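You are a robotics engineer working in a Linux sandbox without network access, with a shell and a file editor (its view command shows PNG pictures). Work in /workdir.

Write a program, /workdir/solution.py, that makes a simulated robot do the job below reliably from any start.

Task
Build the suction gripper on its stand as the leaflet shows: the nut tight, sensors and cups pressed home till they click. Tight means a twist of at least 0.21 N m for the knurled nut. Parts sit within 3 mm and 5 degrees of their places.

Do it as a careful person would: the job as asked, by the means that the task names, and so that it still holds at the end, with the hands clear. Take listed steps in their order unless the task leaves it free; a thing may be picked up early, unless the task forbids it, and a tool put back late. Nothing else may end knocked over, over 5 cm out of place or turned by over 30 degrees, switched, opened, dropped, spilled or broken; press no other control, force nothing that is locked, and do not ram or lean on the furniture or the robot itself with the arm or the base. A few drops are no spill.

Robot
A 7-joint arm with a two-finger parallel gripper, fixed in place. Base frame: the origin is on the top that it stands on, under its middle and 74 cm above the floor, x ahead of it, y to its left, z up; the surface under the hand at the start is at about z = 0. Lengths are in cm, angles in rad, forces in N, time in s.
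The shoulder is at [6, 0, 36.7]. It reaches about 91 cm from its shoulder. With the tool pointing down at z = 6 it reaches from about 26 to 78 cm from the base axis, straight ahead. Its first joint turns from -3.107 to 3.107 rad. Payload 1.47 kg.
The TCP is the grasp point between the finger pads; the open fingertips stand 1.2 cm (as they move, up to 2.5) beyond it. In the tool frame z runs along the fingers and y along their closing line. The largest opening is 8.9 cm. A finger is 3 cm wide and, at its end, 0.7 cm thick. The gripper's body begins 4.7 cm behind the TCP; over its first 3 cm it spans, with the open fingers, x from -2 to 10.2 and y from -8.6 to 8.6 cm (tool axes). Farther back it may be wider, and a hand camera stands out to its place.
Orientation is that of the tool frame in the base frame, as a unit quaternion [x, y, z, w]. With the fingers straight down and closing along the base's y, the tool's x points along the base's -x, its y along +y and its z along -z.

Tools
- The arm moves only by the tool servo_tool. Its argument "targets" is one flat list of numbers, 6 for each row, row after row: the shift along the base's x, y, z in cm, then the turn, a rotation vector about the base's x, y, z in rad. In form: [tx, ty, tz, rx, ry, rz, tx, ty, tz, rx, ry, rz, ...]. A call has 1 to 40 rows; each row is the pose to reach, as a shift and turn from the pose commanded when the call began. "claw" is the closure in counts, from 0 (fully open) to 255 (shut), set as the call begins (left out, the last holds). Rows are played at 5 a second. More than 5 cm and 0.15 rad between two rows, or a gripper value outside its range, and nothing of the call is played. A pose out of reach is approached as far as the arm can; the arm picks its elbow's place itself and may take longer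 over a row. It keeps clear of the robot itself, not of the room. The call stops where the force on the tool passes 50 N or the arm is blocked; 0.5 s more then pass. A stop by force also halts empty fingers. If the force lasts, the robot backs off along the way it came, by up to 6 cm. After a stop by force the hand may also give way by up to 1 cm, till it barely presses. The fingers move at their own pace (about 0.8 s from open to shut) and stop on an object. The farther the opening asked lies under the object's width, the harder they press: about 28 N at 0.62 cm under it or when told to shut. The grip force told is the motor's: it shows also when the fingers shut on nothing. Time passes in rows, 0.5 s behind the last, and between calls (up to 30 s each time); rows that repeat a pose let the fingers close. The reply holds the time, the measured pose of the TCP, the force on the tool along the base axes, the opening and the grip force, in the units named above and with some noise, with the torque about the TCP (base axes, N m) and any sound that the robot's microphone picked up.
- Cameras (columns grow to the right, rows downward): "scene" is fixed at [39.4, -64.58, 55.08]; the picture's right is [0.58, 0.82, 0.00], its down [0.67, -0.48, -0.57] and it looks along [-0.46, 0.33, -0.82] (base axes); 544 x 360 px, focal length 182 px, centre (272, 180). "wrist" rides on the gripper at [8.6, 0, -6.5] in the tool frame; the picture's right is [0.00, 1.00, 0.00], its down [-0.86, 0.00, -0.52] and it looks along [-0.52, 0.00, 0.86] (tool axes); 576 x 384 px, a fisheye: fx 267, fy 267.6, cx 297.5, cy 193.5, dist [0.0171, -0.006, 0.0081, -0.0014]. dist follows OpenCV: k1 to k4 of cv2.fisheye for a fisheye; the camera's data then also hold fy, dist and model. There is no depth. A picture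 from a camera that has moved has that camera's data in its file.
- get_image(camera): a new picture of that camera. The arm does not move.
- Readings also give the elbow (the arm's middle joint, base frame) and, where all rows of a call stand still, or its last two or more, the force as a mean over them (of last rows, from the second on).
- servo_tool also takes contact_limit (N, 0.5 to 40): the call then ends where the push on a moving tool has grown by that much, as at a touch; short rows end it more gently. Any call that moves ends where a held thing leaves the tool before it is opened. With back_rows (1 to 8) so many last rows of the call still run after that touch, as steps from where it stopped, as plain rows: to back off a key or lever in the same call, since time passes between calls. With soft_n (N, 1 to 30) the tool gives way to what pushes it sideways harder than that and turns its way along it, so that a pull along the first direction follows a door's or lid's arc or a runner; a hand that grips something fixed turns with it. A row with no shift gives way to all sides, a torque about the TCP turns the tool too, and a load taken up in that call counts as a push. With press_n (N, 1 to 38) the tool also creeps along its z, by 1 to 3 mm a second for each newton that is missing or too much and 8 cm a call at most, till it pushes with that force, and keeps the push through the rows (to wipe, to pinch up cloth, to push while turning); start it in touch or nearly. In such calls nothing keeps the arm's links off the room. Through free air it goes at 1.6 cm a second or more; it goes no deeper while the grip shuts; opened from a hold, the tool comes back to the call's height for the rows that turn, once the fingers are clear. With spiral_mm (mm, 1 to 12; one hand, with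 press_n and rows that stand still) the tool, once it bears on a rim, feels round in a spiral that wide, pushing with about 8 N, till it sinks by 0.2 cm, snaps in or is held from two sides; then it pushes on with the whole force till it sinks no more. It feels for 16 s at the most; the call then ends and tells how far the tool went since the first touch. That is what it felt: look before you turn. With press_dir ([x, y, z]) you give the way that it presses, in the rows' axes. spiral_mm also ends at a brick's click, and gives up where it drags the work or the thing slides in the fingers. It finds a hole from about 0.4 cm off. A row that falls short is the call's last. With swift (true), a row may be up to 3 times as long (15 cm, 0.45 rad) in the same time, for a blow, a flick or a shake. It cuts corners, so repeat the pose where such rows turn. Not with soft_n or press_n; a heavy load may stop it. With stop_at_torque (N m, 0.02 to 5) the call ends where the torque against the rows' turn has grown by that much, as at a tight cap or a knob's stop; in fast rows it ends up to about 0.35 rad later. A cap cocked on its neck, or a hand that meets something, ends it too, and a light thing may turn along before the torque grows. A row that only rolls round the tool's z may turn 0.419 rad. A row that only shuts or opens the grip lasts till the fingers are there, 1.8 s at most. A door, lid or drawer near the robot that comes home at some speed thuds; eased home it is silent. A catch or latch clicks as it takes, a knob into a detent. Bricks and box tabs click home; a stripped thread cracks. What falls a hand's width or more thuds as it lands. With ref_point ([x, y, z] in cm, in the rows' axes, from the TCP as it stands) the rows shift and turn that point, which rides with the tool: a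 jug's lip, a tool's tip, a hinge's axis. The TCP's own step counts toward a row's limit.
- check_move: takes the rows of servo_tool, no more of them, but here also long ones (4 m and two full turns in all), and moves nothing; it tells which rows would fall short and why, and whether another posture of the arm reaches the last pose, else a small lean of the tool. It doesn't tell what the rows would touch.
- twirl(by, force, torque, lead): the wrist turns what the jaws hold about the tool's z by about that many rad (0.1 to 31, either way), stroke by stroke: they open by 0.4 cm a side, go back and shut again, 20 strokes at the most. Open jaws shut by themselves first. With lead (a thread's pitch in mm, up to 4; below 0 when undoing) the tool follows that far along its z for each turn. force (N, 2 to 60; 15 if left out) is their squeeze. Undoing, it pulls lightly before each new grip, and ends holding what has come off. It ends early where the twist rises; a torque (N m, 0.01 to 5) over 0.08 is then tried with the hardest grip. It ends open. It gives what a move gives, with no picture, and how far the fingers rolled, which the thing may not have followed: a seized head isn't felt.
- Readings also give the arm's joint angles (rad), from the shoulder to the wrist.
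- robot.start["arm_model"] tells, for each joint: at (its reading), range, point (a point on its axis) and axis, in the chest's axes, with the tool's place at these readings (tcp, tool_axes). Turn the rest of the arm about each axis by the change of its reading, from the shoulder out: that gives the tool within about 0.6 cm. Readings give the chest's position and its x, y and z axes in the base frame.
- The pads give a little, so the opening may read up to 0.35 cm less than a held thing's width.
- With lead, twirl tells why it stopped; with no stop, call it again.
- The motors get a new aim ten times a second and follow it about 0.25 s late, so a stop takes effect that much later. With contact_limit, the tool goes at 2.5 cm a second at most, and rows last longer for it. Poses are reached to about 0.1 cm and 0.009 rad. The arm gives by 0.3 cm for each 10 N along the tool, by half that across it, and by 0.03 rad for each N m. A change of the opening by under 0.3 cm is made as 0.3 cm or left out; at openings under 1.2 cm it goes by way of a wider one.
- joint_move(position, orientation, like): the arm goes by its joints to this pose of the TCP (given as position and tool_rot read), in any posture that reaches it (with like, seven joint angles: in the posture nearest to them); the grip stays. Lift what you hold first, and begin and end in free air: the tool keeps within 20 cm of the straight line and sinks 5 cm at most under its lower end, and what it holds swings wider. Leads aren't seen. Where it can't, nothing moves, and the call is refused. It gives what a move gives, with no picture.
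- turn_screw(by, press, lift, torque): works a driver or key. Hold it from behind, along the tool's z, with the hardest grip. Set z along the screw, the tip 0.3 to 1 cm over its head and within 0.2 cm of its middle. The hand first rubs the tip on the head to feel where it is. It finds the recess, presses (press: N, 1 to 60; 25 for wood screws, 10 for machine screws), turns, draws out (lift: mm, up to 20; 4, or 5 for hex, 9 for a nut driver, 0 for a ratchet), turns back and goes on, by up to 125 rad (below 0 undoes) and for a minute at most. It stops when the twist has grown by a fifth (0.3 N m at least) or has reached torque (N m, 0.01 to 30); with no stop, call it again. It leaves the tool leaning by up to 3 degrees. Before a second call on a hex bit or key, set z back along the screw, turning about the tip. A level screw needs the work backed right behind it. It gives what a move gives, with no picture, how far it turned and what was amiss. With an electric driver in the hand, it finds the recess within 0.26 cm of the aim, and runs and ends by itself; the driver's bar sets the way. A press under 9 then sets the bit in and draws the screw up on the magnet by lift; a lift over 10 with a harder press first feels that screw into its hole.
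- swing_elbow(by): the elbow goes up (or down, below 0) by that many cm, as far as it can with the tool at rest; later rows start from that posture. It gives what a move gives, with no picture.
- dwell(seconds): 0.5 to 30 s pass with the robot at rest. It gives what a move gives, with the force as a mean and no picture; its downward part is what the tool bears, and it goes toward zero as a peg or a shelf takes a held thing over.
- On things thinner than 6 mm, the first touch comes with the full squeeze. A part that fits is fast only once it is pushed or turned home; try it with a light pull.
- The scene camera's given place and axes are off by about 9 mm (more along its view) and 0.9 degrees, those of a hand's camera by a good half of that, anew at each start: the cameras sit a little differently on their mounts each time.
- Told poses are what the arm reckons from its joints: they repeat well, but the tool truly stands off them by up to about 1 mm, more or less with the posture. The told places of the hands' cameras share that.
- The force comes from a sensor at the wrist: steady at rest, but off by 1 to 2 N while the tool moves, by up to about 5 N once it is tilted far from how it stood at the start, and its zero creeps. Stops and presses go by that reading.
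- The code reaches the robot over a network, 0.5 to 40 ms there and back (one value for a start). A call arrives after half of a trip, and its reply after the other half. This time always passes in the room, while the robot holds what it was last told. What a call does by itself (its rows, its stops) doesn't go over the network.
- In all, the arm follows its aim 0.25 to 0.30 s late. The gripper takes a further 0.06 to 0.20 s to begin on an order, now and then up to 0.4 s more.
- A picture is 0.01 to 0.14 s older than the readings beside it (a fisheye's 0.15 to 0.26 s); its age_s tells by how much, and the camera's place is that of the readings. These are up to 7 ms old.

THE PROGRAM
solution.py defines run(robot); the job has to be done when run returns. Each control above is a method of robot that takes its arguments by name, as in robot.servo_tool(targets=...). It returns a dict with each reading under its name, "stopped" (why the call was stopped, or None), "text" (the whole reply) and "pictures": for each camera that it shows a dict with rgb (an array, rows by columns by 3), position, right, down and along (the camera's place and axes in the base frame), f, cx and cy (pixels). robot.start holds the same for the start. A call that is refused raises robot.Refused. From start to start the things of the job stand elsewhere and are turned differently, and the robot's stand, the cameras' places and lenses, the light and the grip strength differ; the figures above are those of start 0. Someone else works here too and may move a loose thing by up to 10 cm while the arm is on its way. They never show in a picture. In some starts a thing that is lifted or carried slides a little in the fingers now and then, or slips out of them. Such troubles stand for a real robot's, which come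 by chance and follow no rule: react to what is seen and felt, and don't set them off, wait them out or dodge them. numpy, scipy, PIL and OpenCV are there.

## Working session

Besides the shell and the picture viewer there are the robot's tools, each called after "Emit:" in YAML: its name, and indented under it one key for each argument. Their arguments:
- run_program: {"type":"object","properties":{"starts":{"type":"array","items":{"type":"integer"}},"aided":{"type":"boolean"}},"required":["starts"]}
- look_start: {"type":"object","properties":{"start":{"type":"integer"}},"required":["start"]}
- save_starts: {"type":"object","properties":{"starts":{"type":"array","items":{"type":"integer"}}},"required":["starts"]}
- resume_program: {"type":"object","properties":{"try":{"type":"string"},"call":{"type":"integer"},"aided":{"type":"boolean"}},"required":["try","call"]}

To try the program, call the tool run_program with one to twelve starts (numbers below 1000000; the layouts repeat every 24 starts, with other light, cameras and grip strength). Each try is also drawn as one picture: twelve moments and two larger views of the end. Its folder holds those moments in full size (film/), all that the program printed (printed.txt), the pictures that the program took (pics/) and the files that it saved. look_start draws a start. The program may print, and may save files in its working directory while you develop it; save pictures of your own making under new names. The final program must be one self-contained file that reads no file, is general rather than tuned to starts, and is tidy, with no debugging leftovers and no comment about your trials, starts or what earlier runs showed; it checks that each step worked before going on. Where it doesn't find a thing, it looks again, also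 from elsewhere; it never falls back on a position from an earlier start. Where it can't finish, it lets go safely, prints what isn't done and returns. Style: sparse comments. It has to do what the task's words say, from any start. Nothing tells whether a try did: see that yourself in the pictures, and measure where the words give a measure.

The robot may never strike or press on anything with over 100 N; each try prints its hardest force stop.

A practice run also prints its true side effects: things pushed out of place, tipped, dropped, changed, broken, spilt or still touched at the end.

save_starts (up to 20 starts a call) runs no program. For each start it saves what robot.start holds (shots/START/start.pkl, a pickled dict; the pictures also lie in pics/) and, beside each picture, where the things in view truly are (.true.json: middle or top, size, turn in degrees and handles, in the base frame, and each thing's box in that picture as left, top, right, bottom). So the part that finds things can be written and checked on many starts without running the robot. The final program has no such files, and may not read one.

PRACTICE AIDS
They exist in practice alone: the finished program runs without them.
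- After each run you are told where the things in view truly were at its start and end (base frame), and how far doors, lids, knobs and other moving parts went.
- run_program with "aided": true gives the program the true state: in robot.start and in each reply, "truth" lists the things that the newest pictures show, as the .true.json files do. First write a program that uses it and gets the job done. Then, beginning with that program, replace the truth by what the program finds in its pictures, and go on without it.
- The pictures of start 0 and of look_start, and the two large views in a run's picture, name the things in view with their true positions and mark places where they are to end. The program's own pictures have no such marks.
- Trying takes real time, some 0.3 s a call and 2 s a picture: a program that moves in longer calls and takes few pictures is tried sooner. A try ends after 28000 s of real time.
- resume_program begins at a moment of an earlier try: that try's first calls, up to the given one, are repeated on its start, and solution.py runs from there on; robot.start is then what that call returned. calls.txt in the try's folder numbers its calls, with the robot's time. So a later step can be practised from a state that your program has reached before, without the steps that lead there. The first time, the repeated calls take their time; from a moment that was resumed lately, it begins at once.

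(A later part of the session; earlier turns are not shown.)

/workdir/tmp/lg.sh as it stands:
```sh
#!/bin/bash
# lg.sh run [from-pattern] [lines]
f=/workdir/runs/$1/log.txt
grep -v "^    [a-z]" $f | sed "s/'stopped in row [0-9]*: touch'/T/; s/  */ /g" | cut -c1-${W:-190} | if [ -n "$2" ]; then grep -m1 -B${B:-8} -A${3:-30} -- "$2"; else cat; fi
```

Emit:
run_program:
  starts: [12,13,14,15,16,17,18,19,20,21,22,23]
  aided: true

```text
start 12: the program ran to its end; ended at 1429 s after 967 calls; force stops 0; side effects: vg cup3 is still touched; picture: runs/019_start12/film.png
truly, at the start (base frame, cm): carrier frame middle [32.1, -14.3, 1.2], turned 103.0 degrees; guide frame middle [23.7, 5.6, 0.5], turned -62.0 degrees; cup stem middle [17.5, -30.7, 3.2], turned 121.0 degrees; cup stem middle [18.9, -43.5, 3.2], turned 13.0 degrees; cup stem middle [44.3, -68.7, 3.2], turned 22.0 degrees; cup stem middle [40.7, -58.4, 3.2], turned -117.0 degrees; suction cup middle [19.9, -38.1, 1.1], turned 76.0 degrees; suction cup middle [17.6, -71.2, 1.1], turned -167.0 degrees; suction cup middle [24.5, -72.8, 1.1], turned -47.0 degrees; suction cup middle [27.1, -38.1, 2.1], turned 24.0 degrees; board sensor middle [38.7, -35.8, 2.0], turned 68.0 degrees; board sensor middle [-0.4, -60.0, 2.0], turned -152.0 degrees; knurled nut middle [13.2, -45.3, 0.8], turned 25.0 degrees; leaflet middle [52.4, -33.0, 13.3], turned -90.0 degrees; parts holder middle [25.5, -56.0, 0.8], turned -90.0 degrees
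truly, at the end (base frame, cm): carrier frame middle [26.5, -33.0, 7.4], turned 91.0 degrees; guide frame middle [26.5, -33.0, 9.1], turned 91.0 degrees; cup stem middle [15.3, -42.5, 0.7], turned -99.0 degrees; cup stem middle [15.6, -31.4, 0.7], turned 126.0 degrees; cup stem middle [30.8, -38.4, 9.4], turned -7.0 degrees; cup stem middle [30.6, -27.4, 9.4], turned -145.0 degrees; suction cup middle [1.5, -51.1, 1.1], turned -42.0 degrees; suction cup middle [17.6, -71.2, 1.1], turned -167.0 degrees; suction cup middle [24.5, -72.8, 1.1], turned -47.0 degrees; suction cup middle [22.2, -27.9, 28.5], turned 12.0 degrees; board sensor middle [26.4, -27.5, 10.4], turned 85.0 degrees; board sensor middle [26.6, -38.5, 10.4], turned -146.0 degrees; knurled nut middle [26.5, -33.0, 10.1], turned -13.0 degrees; leaflet middle [52.4, -33.0, 13.3], turned -90.0 degrees; parts holder middle [25.5, -56.0, 0.8], turned -90.0 degrees
ng again | the way to the nut is blocked; trying again | the way to the nut is blocked; trying again | the way to the nut is blocked; trying again | the cup does not click; trying again | the cup does not click; trying again | the cup does not click; trying again | the cup does not click; trying again | the cup does not click; trying again | the cup does not click; trying again | the cup does not click; trying again | the cup does not click; trying again | the cup does not click; trying again | Giving up: the cup does not click. | there is no room for the cup | Not mounted: cup, cup, cup, cup. [964 calls, 152 pictures, 2258 s, cpu 63]

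start 13: the program ran to its end; ended at 750 s after 442 calls; force stops 0; side effects: none; picture: runs/019_start13/film.png
truly, at the start (base frame, cm): carrier frame middle [23.3, 28.1, 1.2], turned 160.0 degrees; guide frame middle [2.5, 29.9, 0.5], turned -143.0 degrees; cup stem middle [43.8, 34.4, 3.2], turned 5.0 degrees; cup stem middle [34.0, 3.6, 3.2], turned -176.0 degrees; cup stem middle [59.0, 30.9, 3.2], turned 96.0 degrees; cup stem middle [66.7, 30.6, 3.2], turned 88.0 degrees; suction cup middle [76.1, 12.4, 1.1], turned -74.0 degrees; suction cup middle [76.9, 30.0, 1.1], turned -137.0 degrees; suction cup middle [45.8, 29.5, 1.1], turned -131.0 degrees; suction cup middle [72.3, 24.4, 1.1], turned 25.0 degrees; board sensor middle [43.4, 16.0, 2.0], turned -3.0 degrees; board sensor middle [41.1, 27.5, 2.0], turned 121.0 degrees; knurled nut middle [69.9, 7.9, 0.8], turned -129.0 degrees; leaflet middle [36.6, 48.1, 13.3], turned 1.0 degrees
truly, at the end (base frame, cm): carrier frame middle [38.0, 21.5, 7.4], turned -179.0 degrees; guide frame middle [37.9, 21.5, 9.1], turned -179.0 degrees; cup stem middle [32.4, 25.7, 9.4], turned -22.0 degrees; cup stem middle [32.5, 17.3, 9.4], turned 169.0 degrees; cup stem middle [43.5, 17.4, 9.4], turned 64.0 degrees; cup stem middle [43.5, 25.8, 9.4], turned 61.0 degrees; suction cup middle [32.4, 25.7, 12.9], turned -85.0 degrees; suction cup middle [43.5, 25.8, 12.9], turned -160.0 degrees; suction cup middle [32.5, 17.3, 12.9], turned 163.0 degrees; suction cup middle [43.5, 17.4, 12.9], turned 7.0 degrees; board sensor middle [43.4, 21.5, 10.4], turned -28.0 degrees; board sensor middle [32.4, 21.4, 10.4], turned 83.0 degrees; knurled nut middle [38.0, 21.5, 10.1], turned -170.0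 degrees; leaflet middle [36.6, 48.1, 13.3], turned 1.0 degrees; parts holder middle [61.0, 20.5, 0.8], turned 0.0 degrees
The gripper is built. [442 calls, 81 pictures, 1283 s, cpu 31]

start 14: the program ran to its end; ended at 518 s after 401 calls; force stops 0; side effects: none; picture: runs/019_start14/film.png
truly, at the start (base frame, cm): carrier frame middle [18.8, 14.3, 1.2], turned 8.0 degrees; guide frame middle [31.2, 39.9, 0.5], turned -129.0 degrees; cup stem middle [38.0, 5.4, 3.2], turned -21.0 degrees; cup stem middle [18.5, -25.0, 3.2], turned 81.0 degrees; cup stem middle [43.8, -23.1, 3.2], turned 74.0 degrees; cup stem middle [39.0, -3.7, 3.2], turned 175.0 degrees; suction cup middle [32.1, 7.1, 2.1], turned -154.0 degrees; suction cup middle [33.7, -2.7, 2.1], turned -152.0 degrees; suction cup middle [19.0, -33.8, 1.1], turned -9.0 degrees; suction cup middle [18.2, -20.0, 1.1], turned 63.0 degrees; board sensor middle [13.0, -14.2, 2.0], turned -32.0 degrees; board sensor middle [25.5, -33.4, 2.0], turned 129.0 degrees; knurled nut middle [34.7, -34.4, 0.8], turned 137.0 degrees; leaflet middle [54.4, 4.7, 13.3], turned -95.0 degrees
truly, at the end (base frame, cm): carrier frame middle [31.5, 2.0, 7.4], turned 89.0 degrees; guide frame middle [31.2, 39.9, 0.5], turned -129.0 degrees; cup stem middle [29.5, -42.0, 3.2], turned -90.0 degrees; cup stem middle [27.4, 7.6, 9.5], turned 83.0 degrees; cup stem middle [35.8, 7.5, 9.5], turned 44.0 degrees; cup stem middle [16.5, 44.0, 3.2], turned -146.0 degrees; suction cup middle [20.4, -43.2, 1.1], turned 59.0 degrees; suction cup middle [22.4, 49.9, 1.1], turned -14.0 degrees; suction cup middle [19.0, -33.8, 1.1], turned -9.0 degrees; suction cup middle [18.2, -20.0, 1.1], turned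 63.0 degrees; board sensor middle [13.0, -14.2, 2.0], turned -32.0 degrees; board sensor middle [25.5, -33.4, 2.0], turned 129.0 degrees; knurled nut middle [34.7, -34.4, 0.8], turned 137.0 degrees; parts holder middle [30.5, -21.0, 0.8], turned -90.0 degrees
the seat of the stem is out of reach; trying again | the seat of the stem is out of reach; trying again | the seat of the stem is out of reach; trying again | the seat of the stem is out of reach; trying again | the seat of the stem is out of reach; trying again | the seat of the stem is out of reach; trying again | the seat of the stem is out of reach; trying again | the seat of the stem is out of reach; trying again | the seat of the stem is out of reach; trying again | Giving up: the seat of the stem is out of reach. | Not mounted: stem, stem, guide, nut, sensor, sensor, cup, cup, cup, cup. [400 calls, 83 pictures, 841 s, cpu 43]

start 15: the program ran to its end; ended at 1150 s after 746 calls; force stops 0; side effects: none; picture: runs/019_start15/film.png
truly, at the start (base frame, cm): carrier frame middle [10.4, 38.7, 1.2], turned 13.0 degrees; guide frame middle [-7.5, 37.6, 0.5], turned 8.0 degrees; cup stem middle [50.2, 5.9, 3.2], turned 16.0 degrees; cup stem middle [33.6, 12.0, 3.2], turned 57.0 degrees; cup stem middle [18.1, 19.9, 3.2], turned -153.0 degrees; cup stem middle [23.0, 24.3, 3.2], turned -116.0 degrees; suction cup middle [17.5, 32.0, 1.1], turned -167.0 degrees; suction cup middle [52.6, 42.6, 1.1], turned 79.0 degrees; suction cup middle [59.6, 36.9, 2.7], turned 49.0 degrees; suction cup middle [35.6, 24.9, 1.1], turned -83.0 degrees; board sensor middle [46.6, 14.2, 2.0], turned 16.0 degrees; board sensor middle [57.2, 16.2, 2.0], turned -119.0 degrees; knurled nut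 middle [63.2, 26.8, 0.8], turned -7.0 degrees; leaflet middle [28.5, 57.6, 13.3], turned -2.0 degrees; parts holder middle [51.0, 30.5, 0.8], turned 0.0 degrees
truly, at the end (base frame, cm): carrier frame middle [28.0, 31.5, 7.4], turned 0.0 degrees; guide frame middle [27.9, 31.5, 9.1], turned 0.0 degrees; cup stem middle [33.5, 27.3, 9.4], turned 8.0 degrees; cup stem middle [22.5, 35.8, 9.4], turned 34.0 degrees; cup stem middle [22.5, 27.4, 9.4], turned 178.0 degrees; suction cup middle [33.5, 35.7, 12.9], turned 124.0 degrees; suction cup middle [33.5, 27.3, 12.9], turned 36.0 degrees; suction cup middle [22.5, 27.4, 12.9], turned 15.0 degrees; suction cup middle [22.5, 35.8, 12.9], turned 177.0 degrees; board sensor middle [33.4, 31.5, 10.4], turned -42.0 degrees; board sensor middle [22.4, 31.5, 10.4], turned -136.0 degrees; knurled nut middle [28.0, 31.5, 10.1], turned 114.0 degrees; leaflet middle [28.5, 57.6, 13.3], turned -2.0 degrees; parts holder middle [51.0, 30.5, 0.8], turned 0.0 degrees
the cup is not where it was; trying again | the guide slipped out; trying again | the guide slipped out; trying again | the nut slipped out; trying again | the cup does not click; trying again | the cup does not click; trying again | The gripper is built. [740 calls, 124 pictures, 1890 s, cpu 51]

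start 16: the program ran to its end; ended at 942 s after 623 calls; force stops 0; side effects: none; picture: runs/019_start16/film.png
truly, at the start (base frame, cm): carrier frame middle [19.8, 24.7, 1.2], turned 7.0 degrees; guide frame middle [1.8, 33.7, 0.5], turned -119.0 degrees; cup stem middle [34.9, 7.9, 3.2], turned 78.0 degrees; cup stem middle [53.7, 31.5, 3.2], turned 62.0 degrees; cup stem middle [48.6, 12.2, 3.2], turned 128.0 degrees; cup stem middle [74.9, 35.1, 3.2], turned 3.0 degrees; suction cup middle [42.7, 31.4, 1.1], turned 131.0 degrees; suction cup middle [60.1, 5.4, 1.1], turned -134.0 degrees; suction cup middle [69.3, 8.0, 1.1], turned -67.0 degrees; suction cup middle [75.2, 9.1, 1.1], turned -142.0 degrees; board sensor middle [62.5, 37.0, 2.0], turned -36.0 degrees; board sensor middle [52.4, 3.9, 2.0], turned 98.0 degrees; knurled nut middle [40.8, 13.9, 0.8], turned -132.0 degrees; leaflet middle [36.0, 46.6, 13.3], turned -3.0 degrees; parts holder middle [61.0, 20.5, 0.8], turned 0.0 degrees
truly, at the end (base frame, cm): carrier frame middle [38.0, 21.5, 7.4], turned -1.0 degrees; guide frame middle [1.8, 33.7, 0.5], turned -119.0 degrees; cup stem middle [32.5, 17.4, 9.5], turned 60.0 degrees; cup stem middle [32.6, 25.8, 9.5], turned 29.0 degrees; cup stem middle [49.5, 16.2, 0.7], turned -174.0 degrees; cup stem middle [43.5, 17.2, 9.5], turned -25.0 degrees; suction cup middle [45.5, -3.9, 1.1], turned 43.0 degrees; suction cup middle [60.1, 5.4, 1.1], turned -134.0 degrees; suction cup middle [69.3, 8.0, 1.1], turned -67.0 degrees; suction cup middle [75.2, 9.1, 1.1], turned -142.0 degrees; board sensor middle [62.5, 37.0, 2.0], turned -36.0 degrees; board sensor middle [52.4, 3.9, 2.0], turned 98.0 degrees; knurled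 nut middle [53.6, -6.3, 0.8], turned 118.0 degrees; leaflet middle [36.0, 46.6, 13.3], turned -3.0 degrees; parts holder middle [61.0, 20.5, 0.8], turned 0.0 degrees
the cup slipped out; trying again | the nut slipped out; trying again | the stem is not where it was; trying again | no stem was found; trying again | no stem was found; trying again | no stem was found; trying again | no stem was found; trying again | no stem was found; trying again | the stem is not where it was; trying again | the stem is not where it was; trying again | the stem is not where it was; trying again | the arm did not get there; trying again | Giving up: no stem was found. | Not mounted: stem, guide, nut, sensor, sensor, cup, cup, cup, cup. [622 calls, 167 pictures, 1416 s, cpu 134]

start 17: the program ran to its end; ended at 910 s after 556 calls; force stops 0; side effects: none; picture: runs/019_start17/film.png
truly, at the start (base frame, cm): carrier frame middle [24.0, -11.6, 1.2], turned -3.0 degrees; guide frame middle [15.6, -26.4, 0.5], turned 4.0 degrees; cup stem middle [49.4, -19.4, 3.2], turned -11.0 degrees; cup stem middle [83.5, -8.9, 3.2], turned -120.0 degrees; cup stem middle [63.5, -0.1, 3.2], turned -49.0 degrees; cup stem middle [51.3, -4.4, 3.2], turned 129.0 degrees; suction cup middle [62.1, -10.7, 2.7], turned -179.0 degrees; suction cup middle [78.2, -23.4, 1.1], turned 38.0 degrees; suction cup middle [40.4, -21.9, 1.1], turned 3.0 degrees; suction cup middle [68.1, -28.2, 1.1], turned 41.0 degrees; board sensor middle [49.3, -38.9, 2.0], turned 77.0 degrees; board sensor middle [71.9, -35.2, 2.0], turned -22.0 degrees; knurled nut middle [49.1, -28.9, 0.8], turned 169.0 degrees
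truly, at the end (base frame, cm): carrier frame middle [43.0, -13.5, 7.4], turned 0.0 degrees; guide frame middle [43.1, -13.5, 9.1], turned -1.0 degrees; cup stem middle [37.5, -17.6, 9.4], turned 10.0 degrees; cup stem middle [48.5, -17.8, 9.4], turned -51.0 degrees; cup stem middle [37.6, -9.2, 9.4], turned 132.0 degrees; suction cup middle [37.6, -9.2, 12.9], turned -170.0 degrees; suction cup middle [48.6, -9.3, 12.9], turned 102.0 degrees; suction cup middle [37.5, -17.6, 12.9], turned 51.0 degrees; suction cup middle [48.5, -17.8, 12.9], turned 57.0 degrees; board sensor middle [37.6, -13.5, 10.4], turned 122.0 degrees; board sensor middle [48.6, -13.6, 10.4], turned 8.0 degrees; knurled nut middle [43.0, -13.5, 10.1], turned 176.0 degrees; leaflet middle [44.9, 12.8, 13.3], turned 1.0 degrees; parts holder middle [66.0, -14.5, 0.8], turned 0.0 degrees
the carrier slipped out; trying again | the guide slipped out; trying again | the cup does not click; trying again | The gripper is built. [556 calls, 97 pictures, 1598 s, cpu 33]

start 18: the program ran to its end; ended at 702 s after 415 calls; force stops 0; side effects: none; picture: runs/019_start18/film.png
truly, at the start (base frame, cm): carrier frame middle [30.9, -19.1, 1.2], turned 18.0 degrees; guide frame middle [31.2, 2.0, 0.5], turned -57.0 degrees; cup stem middle [14.2, -33.7, 3.2], turned 87.0 degrees; cup stem middle [10.6, -51.6, 3.2], turned 71.0 degrees; cup stem middle [20.0, -44.9, 3.2], turned -60.0 degrees; cup stem middle [42.6, -37.0, 3.2], turned -93.0 degrees; suction cup middle [37.6, -43.3, 1.1], turned -172.0 degrees; suction cup middle [19.6, -56.7, 1.1], turned -138.0 degrees; suction cup middle [23.5, -51.8, 2.7], turned 24.0 degrees; suction cup middle [29.9, -48.8,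 1.1], turned 109.0 degrees; board sensor middle [43.3, -49.0, 2.0], turned -29.0 degrees; board sensor middle [43.3, -64.9, 2.0], turned -141.0 degrees; knurled nut middle [23.3, -77.6, 0.8], turned 38.0 degrees; parts holder middle [30.5, -61.0, 0.8], turned -90.0 degrees
truly, at the end (base frame, cm): carrier frame middle [31.5, -38.0, 7.4], turned -90.0 degrees; guide frame middle [31.6, -37.9, 9.1], turned -90.0 degrees; cup stem middle [27.3, -32.5, 9.4], turned 74.0 degrees; cup stem middle [27.3, -43.5, 9.4], turned -77.0 degrees; cup stem middle [35.7, -32.5, 9.4], turned -122.0 degrees; suction cup middle [35.8, -43.5, 12.9], turned 107.0 degrees; suction cup middle [35.7, -32.5, 12.9], turned 149.0 degrees; suction cup middle [27.3, -32.5, 12.9], turned 6.0 degrees; suction cup middle [27.3, -43.5, 12.9], turned 113.0 degrees; board sensor middle [31.6, -32.4, 10.4], turned -52.0 degrees; board sensor middle [31.6, -43.4, 10.4], turned -170.0 degrees; knurled nut middle [31.5, -38.0, 10.1], turned -10.0 degrees; leaflet middle [56.4, -35.1, 13.3], turned -89.0 degrees; parts holder middle [30.5, -61.0, 0.8], turned -90.0 degrees
The gripper is built. [415 calls, 77 pictures, 1231 s, cpu 37]

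start 19: the program ran to its end; ended at 716 s after 402 calls; force stops 0; side effects: none; picture: runs/019_start19/film.png
truly, at the start (base frame, cm): carrier frame middle [26.5, 9.9, 1.2], turned 96.0 degrees; guide frame middle [-1.8, 28.2, 0.5], turned -46.0 degrees; cup stem middle [41.8, 20.8, 3.2], turned -152.0 degrees; cup stem middle [43.8, 7.9, 3.2], turned 25.0 degrees; cup stem middle [64.4, 39.6, 3.2], turned 148.0 degrees; cup stem middle [54.0, 9.8, 3.2], turned 21.0 degrees; suction cup middle [73.1, 21.3, 1.1], turned -41.0 degrees; suction cup middle [42.4, 39.7, 1.1], turned 79.0 degrees; suction cup middle [59.3, 34.2, 1.1], turned -7.0 degrees; suction cup middle [60.4, 16.0, 1.1], turned 65.0 degrees; board sensor middle [37.4, 20.1, 2.0], turned 30.0 degrees; board sensor middle [22.4, 29.4, 2.0], turned 51.0 degrees; knurled nut middle [64.2, 25.5, 2.4], turned 128.0 degrees; leaflet middle [36.1, 53.0, 13.3], turned 1.0 degrees; parts holder middle [56.0, 25.5, 0.8], turned 0.0 degrees
truly, at the end (base frame, cm): carrier frame middle [33.0, 26.5, 7.4], turned 0.0 degrees; guide frame middle [33.0, 26.5, 9.1], turned 180.0 degrees; cup stem middle [38.5, 22.3, 9.4], turned 177.0 degrees; cup stem middle [27.5, 22.3, 9.4], turned 13.0 degrees; cup stem middle [38.6, 30.7, 9.4], turned 114.0 degrees; cup stem middle [27.5, 30.7, 9.4], turned 8.0 degrees; suction cup middle [38.6, 30.7, 12.9], turned -58.0 degrees; suction cup middle [27.5, 22.3, 12.9], turned 136.0 degrees; suction cup middle [27.5, 30.7, 12.9], turned -99.0 degrees; suction cup middle [38.5, 22.3, 12.9], turned -27.0 degrees; board sensor middle [27.5, 26.5, 10.4], turned -2.0 degrees; board sensor middle [38.5, 26.5, 10.4], turned -10.0 degrees;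 knurled nut middle [33.0, 26.5, 10.1], turned 73.0 degrees; leaflet middle [36.1, 53.0, 13.3], turned 1.0 degrees; parts holder middle [56.0, 25.5, 0.8], turned 0.0 degrees
The gripper is built. [402 calls, 73 pictures, 1276 s, cpu 28]

start 20: the program ran to its end; ended at 713 s after 404 calls; force stops 0; side effects: none; picture: runs/019_start20/film.png
truly, at the start (base frame, cm): carrier frame middle [38.7, 12.7, 1.2], turned -176.0 degrees; guide frame middle [19.6, 39.5, 0.5], turned 92.0 degrees; cup stem middle [84.2, 32.8, 3.2], turned 74.0 degrees; cup stem middle [82.4, 28.8, 3.2], turned -178.0 degrees; cup stem middle [60.6, 17.6, 3.2], turned -108.0 degrees; cup stem middle [53.2, 43.5, 3.2], turned -116.0 degrees; suction cup middle [50.2, 16.1, 1.1], turned 89.0 degrees; suction cup middle [40.0, 41.6, 1.1], turned 79.0 degrees; suction cup middle [59.1, 42.9, 1.1], turned 97.0 degrees; suction cup middle [48.1, 38.5, 1.1], turned -122.0 degrees; board sensor middle [40.9, 21.3, 2.0], turned 178.0 degrees; board sensor middle [49.4, 22.4, 2.0], turned 6.0 degrees; knurled nut middle [69.4, 24.3, 2.4], turned 145.0 degrees
truly, at the end (base frame, cm): carrier frame middle [48.0, 31.5, 7.4], turned -179.0 degrees; guide frame middle [47.9, 31.4, 9.1], turned 1.0 degrees; cup stem middle [53.6, 27.4, 9.4], turned 163.0 degrees; cup stem middle [42.4, 35.6, 9.4], turned -125.0 degrees; cup stem middle [42.6, 27.2, 9.4], turned -159.0 degrees; suction cup middle [42.6, 27.2, 12.9], turned 69.0 degrees; suction cup middle [42.4, 35.6, 12.9], turned -77.0 degrees; suction cup middle [53.6, 27.4, 12.9], turned 88.0 degrees; suction cup middle [53.4, 35.8, 12.9], turned 150.0 degrees; board sensor middle [42.4, 31.3, 10.4], turned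 73.0 degrees; board sensor middle [53.4, 31.5, 10.4], turned -21.0 degrees; knurled nut middle [48.0, 31.5, 10.1], turned 94.0 degrees; leaflet middle [48.0, 57.4, 13.3], turned 0.0 degrees; parts holder middle [68.0, 31.0, 0.8], turned -4.0 degrees
The gripper is built. [404 calls, 73 pictures, 1286 s, cpu 37]

start 21: the program ran to its end; ended at 1751 s after 804 calls; force stops 1, the hardest at 50 N; side effects: none; picture: runs/019_start21/film.png
truly, at the start (base frame, cm): carrier frame middle [44.3, 12.0, 1.2], turned 35.0 degrees; guide frame middle [21.3, 10.0, 0.5], turned -79.0 degrees; cup stem middle [58.7, 57.1, 3.2], turned 16.0 degrees; cup stem middle [24.5, 30.7, 3.2], turned 176.0 degrees; cup stem middle [49.9, 24.1, 3.2], turned -98.0 degrees; cup stem middle [60.9, 21.9, 3.2], turned -108.0 degrees; suction cup middle [39.7, 30.9, 1.1], turned -152.0 degrees; suction cup middle [40.3, 48.9, 1.1], turned 132.0 degrees; suction cup middle [65.5, 43.6, 1.1], turned -77.0 degrees; suction cup middle [44.8, 43.5, 2.7], turned -70.0 degrees; board sensor middle [43.0, 27.5, 2.0], turned 98.0 degrees; board sensor middle [44.5, 56.5, 2.0], turned -108.0 degrees; knurled nut middle [54.3, 59.7, 0.8], turned -178.0 degrees
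truly, at the end (base frame, cm): carrier frame middle [32.9, 28.0, 7.4], turned 45.0 degrees; guide frame middle [32.9, 28.0, 9.1], turned -136.0 degrees; cup stem middle [33.8, 34.9, 9.4], turned 14.0 degrees; cup stem middle [26.0, 27.1, 9.4], turned 161.0 degrees; cup stem middle [31.9, 21.1, 9.4], turned -94.0 degrees; suction cup middle [39.7, 30.9, 1.1], turned -152.0 degrees; suction cup middle [26.0, 27.1, 12.9], turned -147.0 degrees; suction cup middle [39.7, 28.9, 12.9], turned -61.0 degrees; suction cup middle [31.9, 21.1, 12.9], turned -86.0 degrees; board sensor middle [28.9, 24.1, 10.6], turned -177.0 degrees; board sensor middle [36.8, 31.8, 10.4], turned -119.0 degrees; knurled nut middle [32.9, 27.9, 10.1], turned 147.0 degrees; parts holder middle [49.8, 43.5, 0.8], turned 45.0 degrees; leaflet middle [14.7, 46.7, 13.3], turned 46.0 degrees
no cup can be gripped; trying again | no cup can be gripped; trying again | no cup was found; trying again | no cup was found; trying again | no cup can be gripped; trying again | no cup was found; trying again | no cup was found; trying again | the arm was stopped on its way; trying again | no cup was found; trying again | Giving up: no cup was found. | Not mounted: cup. [803 calls, 184 pictures, 2734 s, cpu 545]

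start 22: the program ran to its end; ended at 670 s after 371 calls; force stops 0; side effects: none; picture: runs/019_start22/film.png
truly, at the start (base frame, cm): carrier frame middle [20.2, 20.5, 1.2], turned 117.0 degrees; guide frame middle [0.3, 36.8, 0.5], turned -41.0 degrees; cup stem middle [44.9, 36.9, 3.2], turned -12.0 degrees; cup stem middle [31.1, 18.1, 3.2], turned -25.0 degrees; cup stem middle [38.5, 15.7, 3.2], turned -27.0 degrees; cup stem middle [71.6, 24.7, 3.2], turned -17.0 degrees; suction cup middle [33.5, 12.6, 1.1], turned -45.0 degrees; suction cup middle [63.5, 10.5, 1.1], turned 20.0 degrees; suction cup middle [68.7, 16.2, 1.1], turned 21.0 degrees; suction cup middle [53.2, 30.0, 2.7], turned 149.0 degrees; board sensor middle [30.6, 36.8, 2.0], turned -8.0 degrees; board sensor middle [61.2, 49.3, 2.0], turned 178.0 degrees; knurled nut middle [51.0, 35.5, 0.8], turned -136.0 degrees; leaflet middle [32.5, 53.1, 13.3], turned 1.0 degrees
truly, at the end (base frame, cm): carrier frame middle [33.0, 26.5, 7.4], turned 0.0 degrees; guide frame middle [33.1, 26.5, 9.1], turned 180.0 degrees; cup stem middle [27.6, 30.7, 9.4], turned -55.0 degrees; cup stem middle [27.6, 22.3, 9.4], turned -61.0 degrees; cup stem middle [38.6, 22.3, 9.4], turned -55.0 degrees; cup stem middle [38.6, 30.7, 9.4], turned -37.0 degrees; suction cup middle [27.6, 22.3, 12.9], turned -69.0 degrees; suction cup middle [38.6, 22.3, 12.9], turned 9.0 degrees; suction cup middle [38.6, 30.7, 12.9], turned 22.0 degrees; suction cup middle [27.6, 30.7, 12.9], turned 118.0 degrees; board sensor middle [27.6, 26.5, 10.4], turned -62.0 degrees; board sensor middle [38.6, 26.5, 10.4], turned 94.0 degrees; knurled nut middle [33.0, 26.5, 10.1], turned -82.0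 degrees; leaflet middle [32.5, 53.1, 13.3], turned 1.0 degrees; parts holder middle [56.0, 25.5, 0.8], turned 0.0 degrees
The gripper is built. [371 calls, 68 pictures, 1169 s, cpu 26]

start 23: the program ran to its end; ended at 779 s after 453 calls; force stops 0; side effects: none; picture: runs/019_start23/film.png
truly, at the start (base frame, cm): carrier frame middle [26.0, 20.0, 1.2], turned -177.0 degrees; guide frame middle [6.2, 40.5, 0.5], turned 10.0 degrees; cup stem middle [30.2, 40.3, 3.2], turned -112.0 degrees; cup stem middle [49.0, 12.0, 3.2], turned 163.0 degrees; cup stem middle [78.5, 16.6, 3.2], turned -85.0 degrees; cup stem middle [65.0, 17.2, 3.2], turned -57.0 degrees; suction cup middle [77.1, 36.4, 1.1], turned -39.0 degrees; suction cup middle [57.2, 37.0, 2.7], turned 5.0 degrees; suction cup middle [38.3, 32.7, 2.1], turned 137.0 degrees; suction cup middle [51.3, 39.8, 1.1], turned 118.0 degrees; board sensor middle [78.3, 42.7, 2.0], turned -179.0 degrees; board sensor middle [57.4, 43.7, 2.0], turned -101.0 degrees; knurled nut middle [49.5, 18.3, 0.8], turned -78.0 degrees; leaflet middle [43.0, 57.4, 13.3], turned 0.0 degrees
truly, at the end (base frame, cm): carrier frame middle [43.0, 31.5, 7.4], turned 179.0 degrees; guide frame middle [43.1, 31.5, 9.1], turned -1.0 degrees; cup stem middle [37.5, 27.4, 9.4], turned -170.0 degrees; cup stem middle [37.7, 35.8, 9.4], turned 147.0 degrees; cup stem middle [48.5, 27.2, 9.4], turned -75.0 degrees; suction cup middle [48.7, 35.6, 12.9], turned -36.0 degrees; suction cup middle [37.5, 27.4, 12.9], turned -31.0 degrees; suction cup middle [37.7, 35.8, 12.9], turned 151.0 degrees; suction cup middle [48.5, 27.2, 12.9], turned 77.0 degrees; board sensor middle [48.6, 31.4, 10.4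], turned 150.0 degrees; board sensor middle [37.6, 31.6, 10.4], turned -126.0 degrees; knurled nut middle [43.0, 31.5, 10.1], turned -143.0 degrees; leaflet middle [43.0, 57.4, 13.3], turned 0.0 degrees; parts holder middle [65.2, 32.4, 0.8], turned -4.0 degrees
The gripper is built. [453 calls, 81 pictures, 1424 s, cpu 53]
```

```bash
cd /workdir; W=175 tmp/lg.sh 019_start12 | grep -vE "^ (learn|base|width|confirm|hold|put down)" | awk '/take nut/{c++} c<3' | grep -vE "\[T\]$" | head -70; echo; W=175 tmp/lg.sh 019_start12 "way to the nut" 3 | tail -14
```

```text
 refused [-1.09 -0.06 0.04 1.99 0. 1.21 2.09] [-1.01 -0.79 0. 2.74 -0. 0.84 0. ]
 swing miss [ 0.24 -0.01 -0.22 -0.02 -0.23 0.03 0.18]
 refused [ 0.13 -0.68 0. 2.9 0. 0.92 -0.01] [-1.03 -0.97 0. 3.03 -0. 1.08 0.63]
 swing miss [ 0.16 -0.02 -0.18 -0. -0.17 0.01 0.14]
world@46 stand [ 26.63 -32.94 -0.02] yaw -89.9 tilt 0 mount [ 0. 0.65 -0.36] extent [-58. 60. -41. 37.] leaflet 0.95 lacking []
 take cup [ 27.21 -37.99 0.94] yaw 0.0 tilt 0 by [ 27.32 -38.43 3.68] yaw -75.8 tilt 180 open 4.1 cost 0.84 legs 2 [ 9.68 -54.4 2.74] yaw -86.1 tilt 180
 doubt@50 0.55 96
 seen@56 [ 27.22 -38.03 0.95] yaw 0.0 tilt 0 score 0.54 326 err [ 0.1 0.1 -0.1] T0
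 put@72 [ 9.97 -53.97 -0.01] yaw -10.1 tilt 0 score 0.88 107 err [ 0.1 0. -0. ] T0
 take cup [ 21.09 -38.11 0.75] yaw 173.9 tilt 77 by [ 18.16 -37.8 2.7 ] yaw -6.1 tilt 123 open 4.1 cost 3.87 legs 2 [ 1.54 -52.18 3.32] yaw -94.9 tilt 161
 seen@77 [ 21.12 -38.09 0.75] yaw 174.2 tilt 77 score 0.93 110 err [ 0.2 0.1 -0.1] T77
 refused [-1.84 0.67 -0.06 2.17 -1.94 -1.12 0.32] [-1.66 0.59 0. 1.57 -0. 1.32 0. ]
 swing miss [-0.31 0.04 0.39 -0. -0.21 0.02 0.14]
 put@106 [ 1.65 -51.04 -0.01] yaw 85.4 tilt 0 score 0.86 110 err [ 0.1 0.1 -0. ] T0
 take carrier [ 32.28 -14.2 -0.05] yaw -77.1 tilt 0 by [ 32.28 -14.2 2.5 ] yaw -77.1 tilt 180 open 5.1 cost 0.13 legs 2 False
 seen@111 [ 32.26 -14.15 -0.07] yaw -77.0 tilt 0 score 0.78 148 err [ 0.2 0.2 -0.1] T0 Y103.0
 sink short -0.01 off [-0.01 0. ]
 mounted@125 [ 26.6 -32.95 6.15] yaw -89.7 tilt 0 score 0.78 130 err [ 0.1 0.1 -0.1] T0 Y90.0
 take stem [ 17.62 -30.68 -0.02] yaw 0.0 tilt 0 by [ 17.62 -30.68 5.76] yaw -69.3 tilt 180 open 2.3 cost 0.00 legs 2 False
 seen@130 [ 17.63 -30.67 -0.02] yaw 0.0 tilt 0 score 0.75 83 err [ 0.1 0. -0.1] T0
 sink short 0.62 off [-0.14 0.02]
 |144 213.3 [22.29, -27.47, 12.49] F [1.6, 1.9, 5.6] w 0.79 ['the tool went since the first touch: [0.02, -0.15, -0.04]']
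 sink short -0.04 off [-0.01 -0.07]
 |152 222.6 [22.33, -27.43, 12.57] F [0.7, 0.4, 0.5] w 2.35 ['heard: thud']
 mounted@154 [ 22.43 -27.35 6.21] yaw -90.0 tilt 0 score 0.26 74 err [ 0.9 -4.3 8.6] T97
 mounted@157 [ 22.43 -27.35 6.21] yaw -90.0 tilt 0 score 0.16 148 err [ 0.9 -4.2 8.6] T97
 mounted@160 [ 22.43 -27.34 6.21] yaw -90.0 tilt 0 score 0.14 215 err [ 0.9 -4.2 8.6] T97
## the stem is not in its seat; trying again
world@171 stand [ 26.6 -32.97 -0.02] yaw -89.8 tilt 0 mount [ 0. 0.65 -0.36] extent [-58. 60. -41. 37.] leaflet 0.95 lacking []
 take stem [ 19.03 -43.43 -0.01] yaw 0.0 tilt 0 by [ 19.03 -43.43 5.76] yaw -73.3 tilt 180 open 2.3 cost 0.00 legs 2 False
 seen@175 [ 19.04 -43.43 -0.01] yaw 0.0 tilt 0 score 0.69 84 err [ 0.1 0.1 -0.1] T0
 sink short 0.07 off [-0.02 -0.03]
 mounted@192 [ 22.47 -27.43 6.19] yaw -90.0 tilt 0 score 0.69 70 err [ 0.1 0.1 -0.2] T0
 take stem [ 40.82 -58.4 -0.03] yaw 0.0 tilt 0 by [ 40.82 -58.4 5.75] yaw -59.2 tilt 180 open 2.3 cost 0.00 legs 2 False
 seen@196 [ 40.77 -58.4 -0.03] yaw 0.0 tilt 0 score 0.72 85 err [ 0.1 -0. -0.1] T0
 sink short 0.07 off [0.04 0. ]
 mounted@212 [ 30.91 -27.42 6.2 ] yaw -90.1 tilt 0 score 0.79 70 err [ 0.1 0.1 -0.2] T0
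 take stem [ 21.44 -19.93 0.8 ] yaw 161.6 tilt 91 by [ 21.77 -24.25 2.92] yaw -85.6 tilt 163 open 2.3 cost 9.95 legs 4 [ -7.69 -47.12 2.94] yaw -106.2 tilt 163
 seen@216 [ 21.44 -19.64 0.8 ] yaw 162.4 tilt 91 score 0.52 45 err [0.2 0.3 0. ] T97
 doubt@235 0.41 89
 put@241 [ -6.37 -43.13 0.95] yaw 68.9 tilt 95 score 0.41 266 err [ 0. 0.1 -0. ] T97
 take stem [ -6.37 -43.13 0.95] yaw 68.9 tilt 95 by [ -8.03 -47.43 3.02] yaw -111.1 tilt 146 open 2.3 cost 3.55 legs 2 [ -6.67 -43.6 4.41] yaw -106.2 tilt 119
 doubt@245 0.41 88
 seen@251 [ -6.42 -43.08 0.96] yaw 69.4 tilt 95 score 0.40 265 err [-0. 0.1 -0. ] T97
 put@268 [ -7.3 -45.92 -0. ] yaw -106.7 tilt 0 score 0.75 78 err [ 0.1 -0. -0.1] T0
 take stem [ -7.3 -45.92 -0. ] yaw -106.7 tilt 0 by [ -7.3 -45.92 5.78] yaw -106.2 tilt 180 open 2.3 cost 0.00 legs 2 False
 seen@273 [ -7.28 -45.9 -0. ] yaw -106.7 tilt 0 score 0.72 85 err [ 0.1 -0. -0.1] T0
 sink short 0.05 off [ 0.01 -0.05]
 mounted@289 [ 22.48 -38.45 6.22] yaw -90.3 tilt 0 score 0.62 70 err [ 0.2 0.1 -0.1] T0
 take stem [ 44.42 -68.63 -0.05] yaw 0.0 tilt 0 by [ 44.15 -68.17 5.62] yaw -60.8 tilt 157 open 2.3 cost 0.68 legs 2 [ -7.21 -45.45 5.67] yaw -106.2 tilt 157
 seen@293 [ 44.38 -68.67 -0.05] yaw 0.0 tilt 0 score 0.78 78 err [ 0.1 0. -0.1] T0
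 put@307 [ -7.24 -45.86 -0. ] yaw -45.4 tilt 0 score 0.68 78 err [ 0.2 0. -0.1] T0
 take stem [ -7.24 -45.86 -0. ] yaw -45.4 tilt 0 by [ -7.24 -45.86 5.78] yaw -106.1 tilt 180 open 2.3 cost 0.00 legs 2 False
 seen@311 [ -7.23 -45.86 -0. ] yaw -45.4 tilt 0 score 0.65 85 err [ 0.2 0. -0.1] T0
 sink short 0.04 off [ 0.04 -0.02]
 mounted@325 [ 30.94 -38.45 6.22] yaw -89.8 tilt 0 score 0.74 70 err [ 0.1 0.1 -0.1] T0
 take guide [23.76 5.61 0.01] yaw -62.0 tilt 0 by [24.89 12.44 2.62] yaw 28.0 tilt 180 open 3.9 cost 1.01 legs 2 [ -7.07 -53.88 2.61] yaw -140.3 tilt 180
 seen@329 [23.83 5.66 -0. ] yaw -62.1 tilt 0 score 0.85 198 err [0.1 0.1 0. ] T0 Y-62.0
 |335 486.6 [-7.1, -53.92, 14.71] F [0.1, -0.2, -1.0] w 2.4 ['heard: thud']
 put@343 [ -7.38 -47. -0.01] yaw 129.8 tilt 0 score 0.87 192 err [0.1 0.1 0. ] T0 Y130.0
 take guide [ -7.38 -47. -0.01] yaw 129.8 tilt 0 by [ -7.38 -47. 2.54] yaw -50.2 tilt 180 open 5.1 cost 0.15 legs 2 False
 seen@347 [ -7.41 -46.98 -0.03] yaw 129.8 tilt 0 score 0.93 175 err [ 0.1 0.1 -0. ] T0 Y130.0
 swing miss [-0.19 0. 0.19 -0.01 0.01 0.01 -0.02]
 sink short 0.05 off [-0.04 0.03]
 mounted@361 [ 26.61 -32.88 8.54] yaw -89.1 tilt 0 score 0.85 140 err [ 0.1 0.1 -0. ] T0 Y91.0
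 take nut [ 13.35 -45.19 -0.02] yaw 0.0 tilt 0 by [ 13.35 -45.19 2.76] yaw -80.8 tilt 180 open 4.2 cost 0.00 legs 2 False
 seen@366 [ 13.33 -45.26 -0.02] yaw 0.0 tilt 0 score 0.69 64 err [ 0.1 0. -0.1] T0
## the way to the nut is blocked; trying again
world@380 stand [ 26.6 -32.97 -0.02] yaw -89.8 tilt 0 mount [ 0. 0.65 -0.36] extent [-58. 60. -41. 37.] leaflet 0.95 lacking []
 take nut [ 13.34 -45.23 -0.02] yaw 0.0 tilt 0 by [ 13.34 -45.23 2.76] yaw -80.8 tilt 180 open 4.2 cost 0.00 legs 2 False

 |358 521.2 [26.49, -32.94, 11.17] F [0.1, -0.3, -1.1] w 3.61 [T]
 sink short 0.05 off [-0.04 0.03]
 confirm guide [-0.03 0.02 -0.01] score 0.85 140
 mounted@361 [ 26.61 -32.88 8.54] yaw -89.1 tilt 0 score 0.85 140 err [ 0.1 0.1 -0. ] T0 Y91.0
 take nut [ 13.35 -45.19 -0.02] yaw 0.0 tilt 0 by [ 13.35 -45.19 2.76] yaw -80.8 tilt 180 open 4.2 cost 0.00 legs 2 False
 seen@366 [ 13.33 -45.26 -0.02] yaw 0.0 tilt 0 score 0.69 64 err [ 0.1 0. -0.1] T0
 |367 534.3 [13.3, -45.25, 3.89] F [0.0, -0.5, 0.9] w 4.16 [T]
 |368 535.4 [13.28, -45.27, 3.88] F [-0.1, -0.5, 1.1] w 4.16 [T]
## the way to the nut is blocked; trying again
world@380 stand [ 26.6 -32.97 -0.02] yaw -89.8 tilt 0 mount [ 0. 0.65 -0.36] extent [-58. 60. -41. 37.] leaflet 0.95 lacking []
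 take nut [ 13.34 -45.23 -0.02] yaw 0.0 tilt 0 by [ 13.34 -45.23 2.76] yaw -80.8 tilt 180 open 4.2 cost 0.00 legs 2 False
 seen@384 [ 13.33 -45.23 -0.02] yaw 0.0 tilt 0 score 0.69 64 err [ 0.1 0.1 -0.1] T0
```

```bash
cd /workdir; W=175 tmp/lg.sh 019_start21 | grep -E "world|##|refused|swing|look_at|passed its|take|put@|doubt|press|tight" | head -60; grep -A14 -m1 "^world" runs/019_start21/log.txt
```

```text
world@28 stand [32.79 27.79 0.01] yaw 45.0 tilt 0 mount [0.09 0.65 0.47] extent [-58. 60. -41. 37.] leaflet 0.89 lacking []
 take stem [24.42 30.59 0.02] yaw 0.0 tilt 0 by [24.42 30.59 5.8 ] yaw 58.9 tilt 180 open 2.3 cost 0.00 legs 2 [51.17 2.33 5.78] yaw 2.9 tilt 180
 put@47 [51.18 2.28 -0. ] yaw -55.8 tilt 0 score 0.73 86 err [-0.2 -0.1 -0.1] T0
 take sensor [42.93 27.43 0.03] yaw 0.0 tilt 0 by [42.93 27.43 4.63] yaw 36.6 tilt 180 open 2.9 cost 0.00 legs 2 [59.66 7.98 4.6 ] yaw 8.5 tilt 180
 put@66 [59.59 8. -0.01] yaw -28.1 tilt 0 score 0.75 84 err [-0.2 -0.2 -0. ] T0
 take guide [21.21 9.86 0.02] yaw 100.8 tilt 0 by [24.3 16.05 2.63] yaw 10.8 tilt 180 open 3.9 cost 1.23 legs 2 [43.96 -4.81 2.61] yaw -15.5 tilt 180
 put@84 [38.47 -8.98 0.01] yaw 74.4 tilt 0 score 0.87 195 err [-0.2 -0.1 0. ] T0 Y-106.0
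 take carrier [44.21 11.87 0.04] yaw -144.8 tilt 0 by [44.21 11.87 2.59] yaw 35.2 tilt 180 open 5.1 cost 0.05 legs 2 False
 take stem [49.78 23.94 0.03] yaw 0.0 tilt 0 by [49.78 23.94 5.81] yaw 28.7 tilt 180 open 2.3 cost 0.00 legs 2 False
 take stem [51.18 2.28 -0. ] yaw -55.8 tilt 0 by [51.18 2.28 5.77] yaw 2.9 tilt 180 open 2.3 cost 0.00 legs 2 False
 take stem [60.81 21.78 0.03] yaw 0.0 tilt 0 by [60.81 21.78 5.81] yaw 21.7 tilt 180 open 2.3 cost 0.00 legs 2 False
 take stem [58.66 57.01 0.01] yaw 0.0 tilt 0 by [58.39 56.71 5.73] yaw 47.3 tilt 163 open 2.3 cost 0.51 legs 2 [50.77 2.31 5.71] yaw 2.9 tilt 163
 put@180 [51.19 2.22 -0. ] yaw -44.7 tilt 0 score 0.68 80 err [-0.2 -0.1 -0.1] T0
 take stem [51.19 2.22 -0. ] yaw -44.7 tilt 0 by [51.19 2.22 5.78] yaw 2.8 tilt 180 open 2.3 cost 0.00 legs 2 False
 take guide [38.47 -8.98 0.01] yaw 74.4 tilt 0 by [38.47 -8.98 2.56] yaw 74.4 tilt 180 open 5.1 cost 0.24 legs 2 False
 swing miss [-0.17 0. 0.18 -0. 0. -0. -0. ]
 take nut [54.25 59.56 0.01] yaw 0.0 tilt 0 by [54.27 59.58 2.95] yaw 51.0 tilt 163 open 4.2 cost 0.93 legs 2 [51.2 2.33 2.94] yaw 2.9 tilt 163
 put@237 [51.23 2.33 -0. ] yaw -48.1 tilt 0 score 0.78 64 err [-0.2 -0.1 -0. ] T0
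 take nut [51.23 2.33 -0. ] yaw -48.1 tilt 0 by [51.23 2.33 2.78] yaw 3.0 tilt 180 open 4.2 cost 0.00 legs 2 False
 tight at 0.26
 take sensor [59.59 8. -0.01] yaw -28.1 tilt 0 by [59.59 8. 4.59] yaw 8.5 tilt 180 open 2.9 cost 0.00 legs 2 False
 press True [-3.4 -5.4 16.2] 13.0
 take sensor [44.4 56.3 -0. ] yaw 0.0 tilt 0 by [44.4 56.3 4.59] yaw 55.7 tilt 180 open 2.9 cost 0.00 legs 2 False
 press True [-5.5 -6.9 18.2] 12.98
 take cup [44.65 43.36 1.6 ] yaw 0.0 tilt 0 by [44.65 43.36 4.33] yaw 48.3 tilt 180 open 4.1 cost 0.45 legs 2 False
 press True [-2.4 -2.4 14.6] 14.49
 take cup [40.2 48.81 -0.02] yaw 0.0 tilt 0 by [40.2 48.81 2.71] yaw -35.0 tilt 180 open 4.1 cost 0.24 legs 2 False
 press True [-2.5 -4.6 15.7] 14.4
 take cup [65.47 43.51 0.01] yaw 0.0 tilt 0 by [65.24 43.42 2.87] yaw 21.2 tilt 169 open 4.1 cost 0.45 legs 2 [50.93 2.32 2.86] yaw 2.9 tilt 169
 put@395 [51.21 2.32 -0. ] yaw -18.8 tilt 0 score 0.90 123 err [-0.2 -0.1 -0. ] T0
 take cup [51.21 2.32 -0. ] yaw -18.8 tilt 0 by [51.21 2.32 2.73] yaw 2.9 tilt 180 open 4.1 cost 0.00 legs 2 False
 press True [-3.5 -4.5 16.1] 14.46
## no cup can be gripped; trying again
world@432 stand [32.79 27.77 0.01] yaw 45.4 tilt 0 mount [0.09 0.65 0.47] extent [-58. 60. -41. 37.] leaflet 0.89 lacking []
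## no cup can be gripped; trying again
 swing miss [-0.24 -0. 0.24 0. -0.01 -0. 0. ]
world@486 stand [32.79 27.77 0.01] yaw 45.4 tilt 0 mount [0.09 0.65 0.47] extent [-59. 60. -41. 37.] leaflet 0.91 lacking ['cup']
## no cup was found; trying again
world@532 stand [32.79 27.77 0.01] yaw 45.4 tilt 0 mount [0.09 0.65 0.47] extent [-58. 60. -41. 37.] leaflet 0.88 lacking ['cup']
## no cup was found; trying again
world@560 stand [32.79 27.77 0.01] yaw 45.4 tilt 0 mount [0.09 0.65 0.47] extent [-58. 60. -42. 37.] leaflet 0.87 lacking []
## no cup can be gripped; trying again
 refused [ 0.88 -0.08 0.05 2.8 0.22 0.07 -0.25] [ 2. 0.23 0. 2.7 1.93 -0.75 -0.31]
 swing miss [-0.36 -0. 0.33 0.01 -0.1 -0.04 0.03]
world@625 stand [32.79 27.77 0.01] yaw 45.4 tilt 0 mount [0.09 0.65 0.47] extent [-58. 60. -42. 37.] leaflet 0.92 lacking ['cup']
## no cup was found; trying again
world@670 stand [32.79 27.77 0.01] yaw 45.4 tilt 0 mount [0.09 0.65 0.47] extent [-58. 60. -42. 37.] leaflet 0.88 lacking ['cup']
## no cup was found; trying again
 look_at the arm did not get there
 |710 1529.4 [39.8, 15.52, 12.62] F [1.2, -1.5, 1.7] w 8.89 ['stopped: the force on the tool passed its limit at 50 N (the readings are from after the stop); the commanded pos
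 swing miss [ 0.99 -0.33 -0.03 -0.21 0.72 0.98 0.71]
 look_at the arm was stopped on its way
## the arm was stopped on its way; trying again
world@756 stand [32.79 27.77 0.01] yaw 45.4 tilt 0 mount [0.09 0.65 0.47] extent [-58. 60. -42. 36.] leaflet 0.93 lacking ['cup']
## no cup was found; trying again
world@802 stand [32.79 27.77 0.01] yaw 45.4 tilt 0 mount [0.09 0.65 0.47] extent [-58. 60. -41. 37.] leaflet 0.88 lacking ['cup']
## Giving up: no cup was found.
## Not mounted: cup.
world@28 stand [32.79 27.79  0.01] yaw 45.0 tilt 0 mount [0.09 0.65 0.47] extent [-58.  60. -41.  37.] leaflet 0.89 lacking []
    guide [21.21  9.86  0.02] yaw 100.8 tilt 0 0.76 836 err [-0.1 -0.1  0. ] T0 Y-79.0
    carrier [44.21 11.87  0.04] yaw -144.8 tilt 0 0.75 680 err [-0.1 -0.1  0. ] T0 Y35.0
    stem [60.81 21.78  0.03] yaw 0.0 tilt 0 0.78 253 err [-0.1 -0.1 -0. ] T0
    stem [49.78 23.94  0.03] yaw 0.0 tilt 0 0.73 294 err [-0.1 -0.2 -0. ] T0
    stem [24.42 30.59  0.02] yaw 0.0 tilt 0 0.64 265 err [-0.1 -0.1 -0. ] T0
    stem [58.66 57.01  0.01] yaw 0.0 tilt 0 0.58 343 err [-0.  -0.1 -0. ] T0
    sensor [42.93 27.43  0.03] yaw 0.0 tilt 0 0.77 340 err [-0.1 -0.1 -0. ] T0
    sensor [44.4 56.3 -0. ] yaw 0.0 tilt 0 0.75 333 err [-0.1 -0.2 -0. ] T0
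    cup [40.2  48.81 -0.02] yaw 0.0 tilt 0 0.89 467 err [-0.1 -0.1 -0. ] T0
    cup [65.47 43.51  0.01] yaw 0.0 tilt 0 0.87 425 err [-0.  -0.1  0. ] T0
    cup [44.65 43.36  1.6 ] yaw 0.0 tilt 0 0.84 414 err [-0.1 -0.1 -0. ] T0
    cup [39.54 30.8   0.02] yaw 0.0 tilt 0 0.67 467 err [-0.2 -0.1  0. ] T0
    nut [54.25 59.56  0.01] yaw 0.0 tilt 0 0.69 263 err [-0.  -0.1 -0. ] T0
    holder [49.75 43.35  0.03] yaw 45.0 tilt 0 0.72 377 err [-0.1 -0.2  0. ] T0
```

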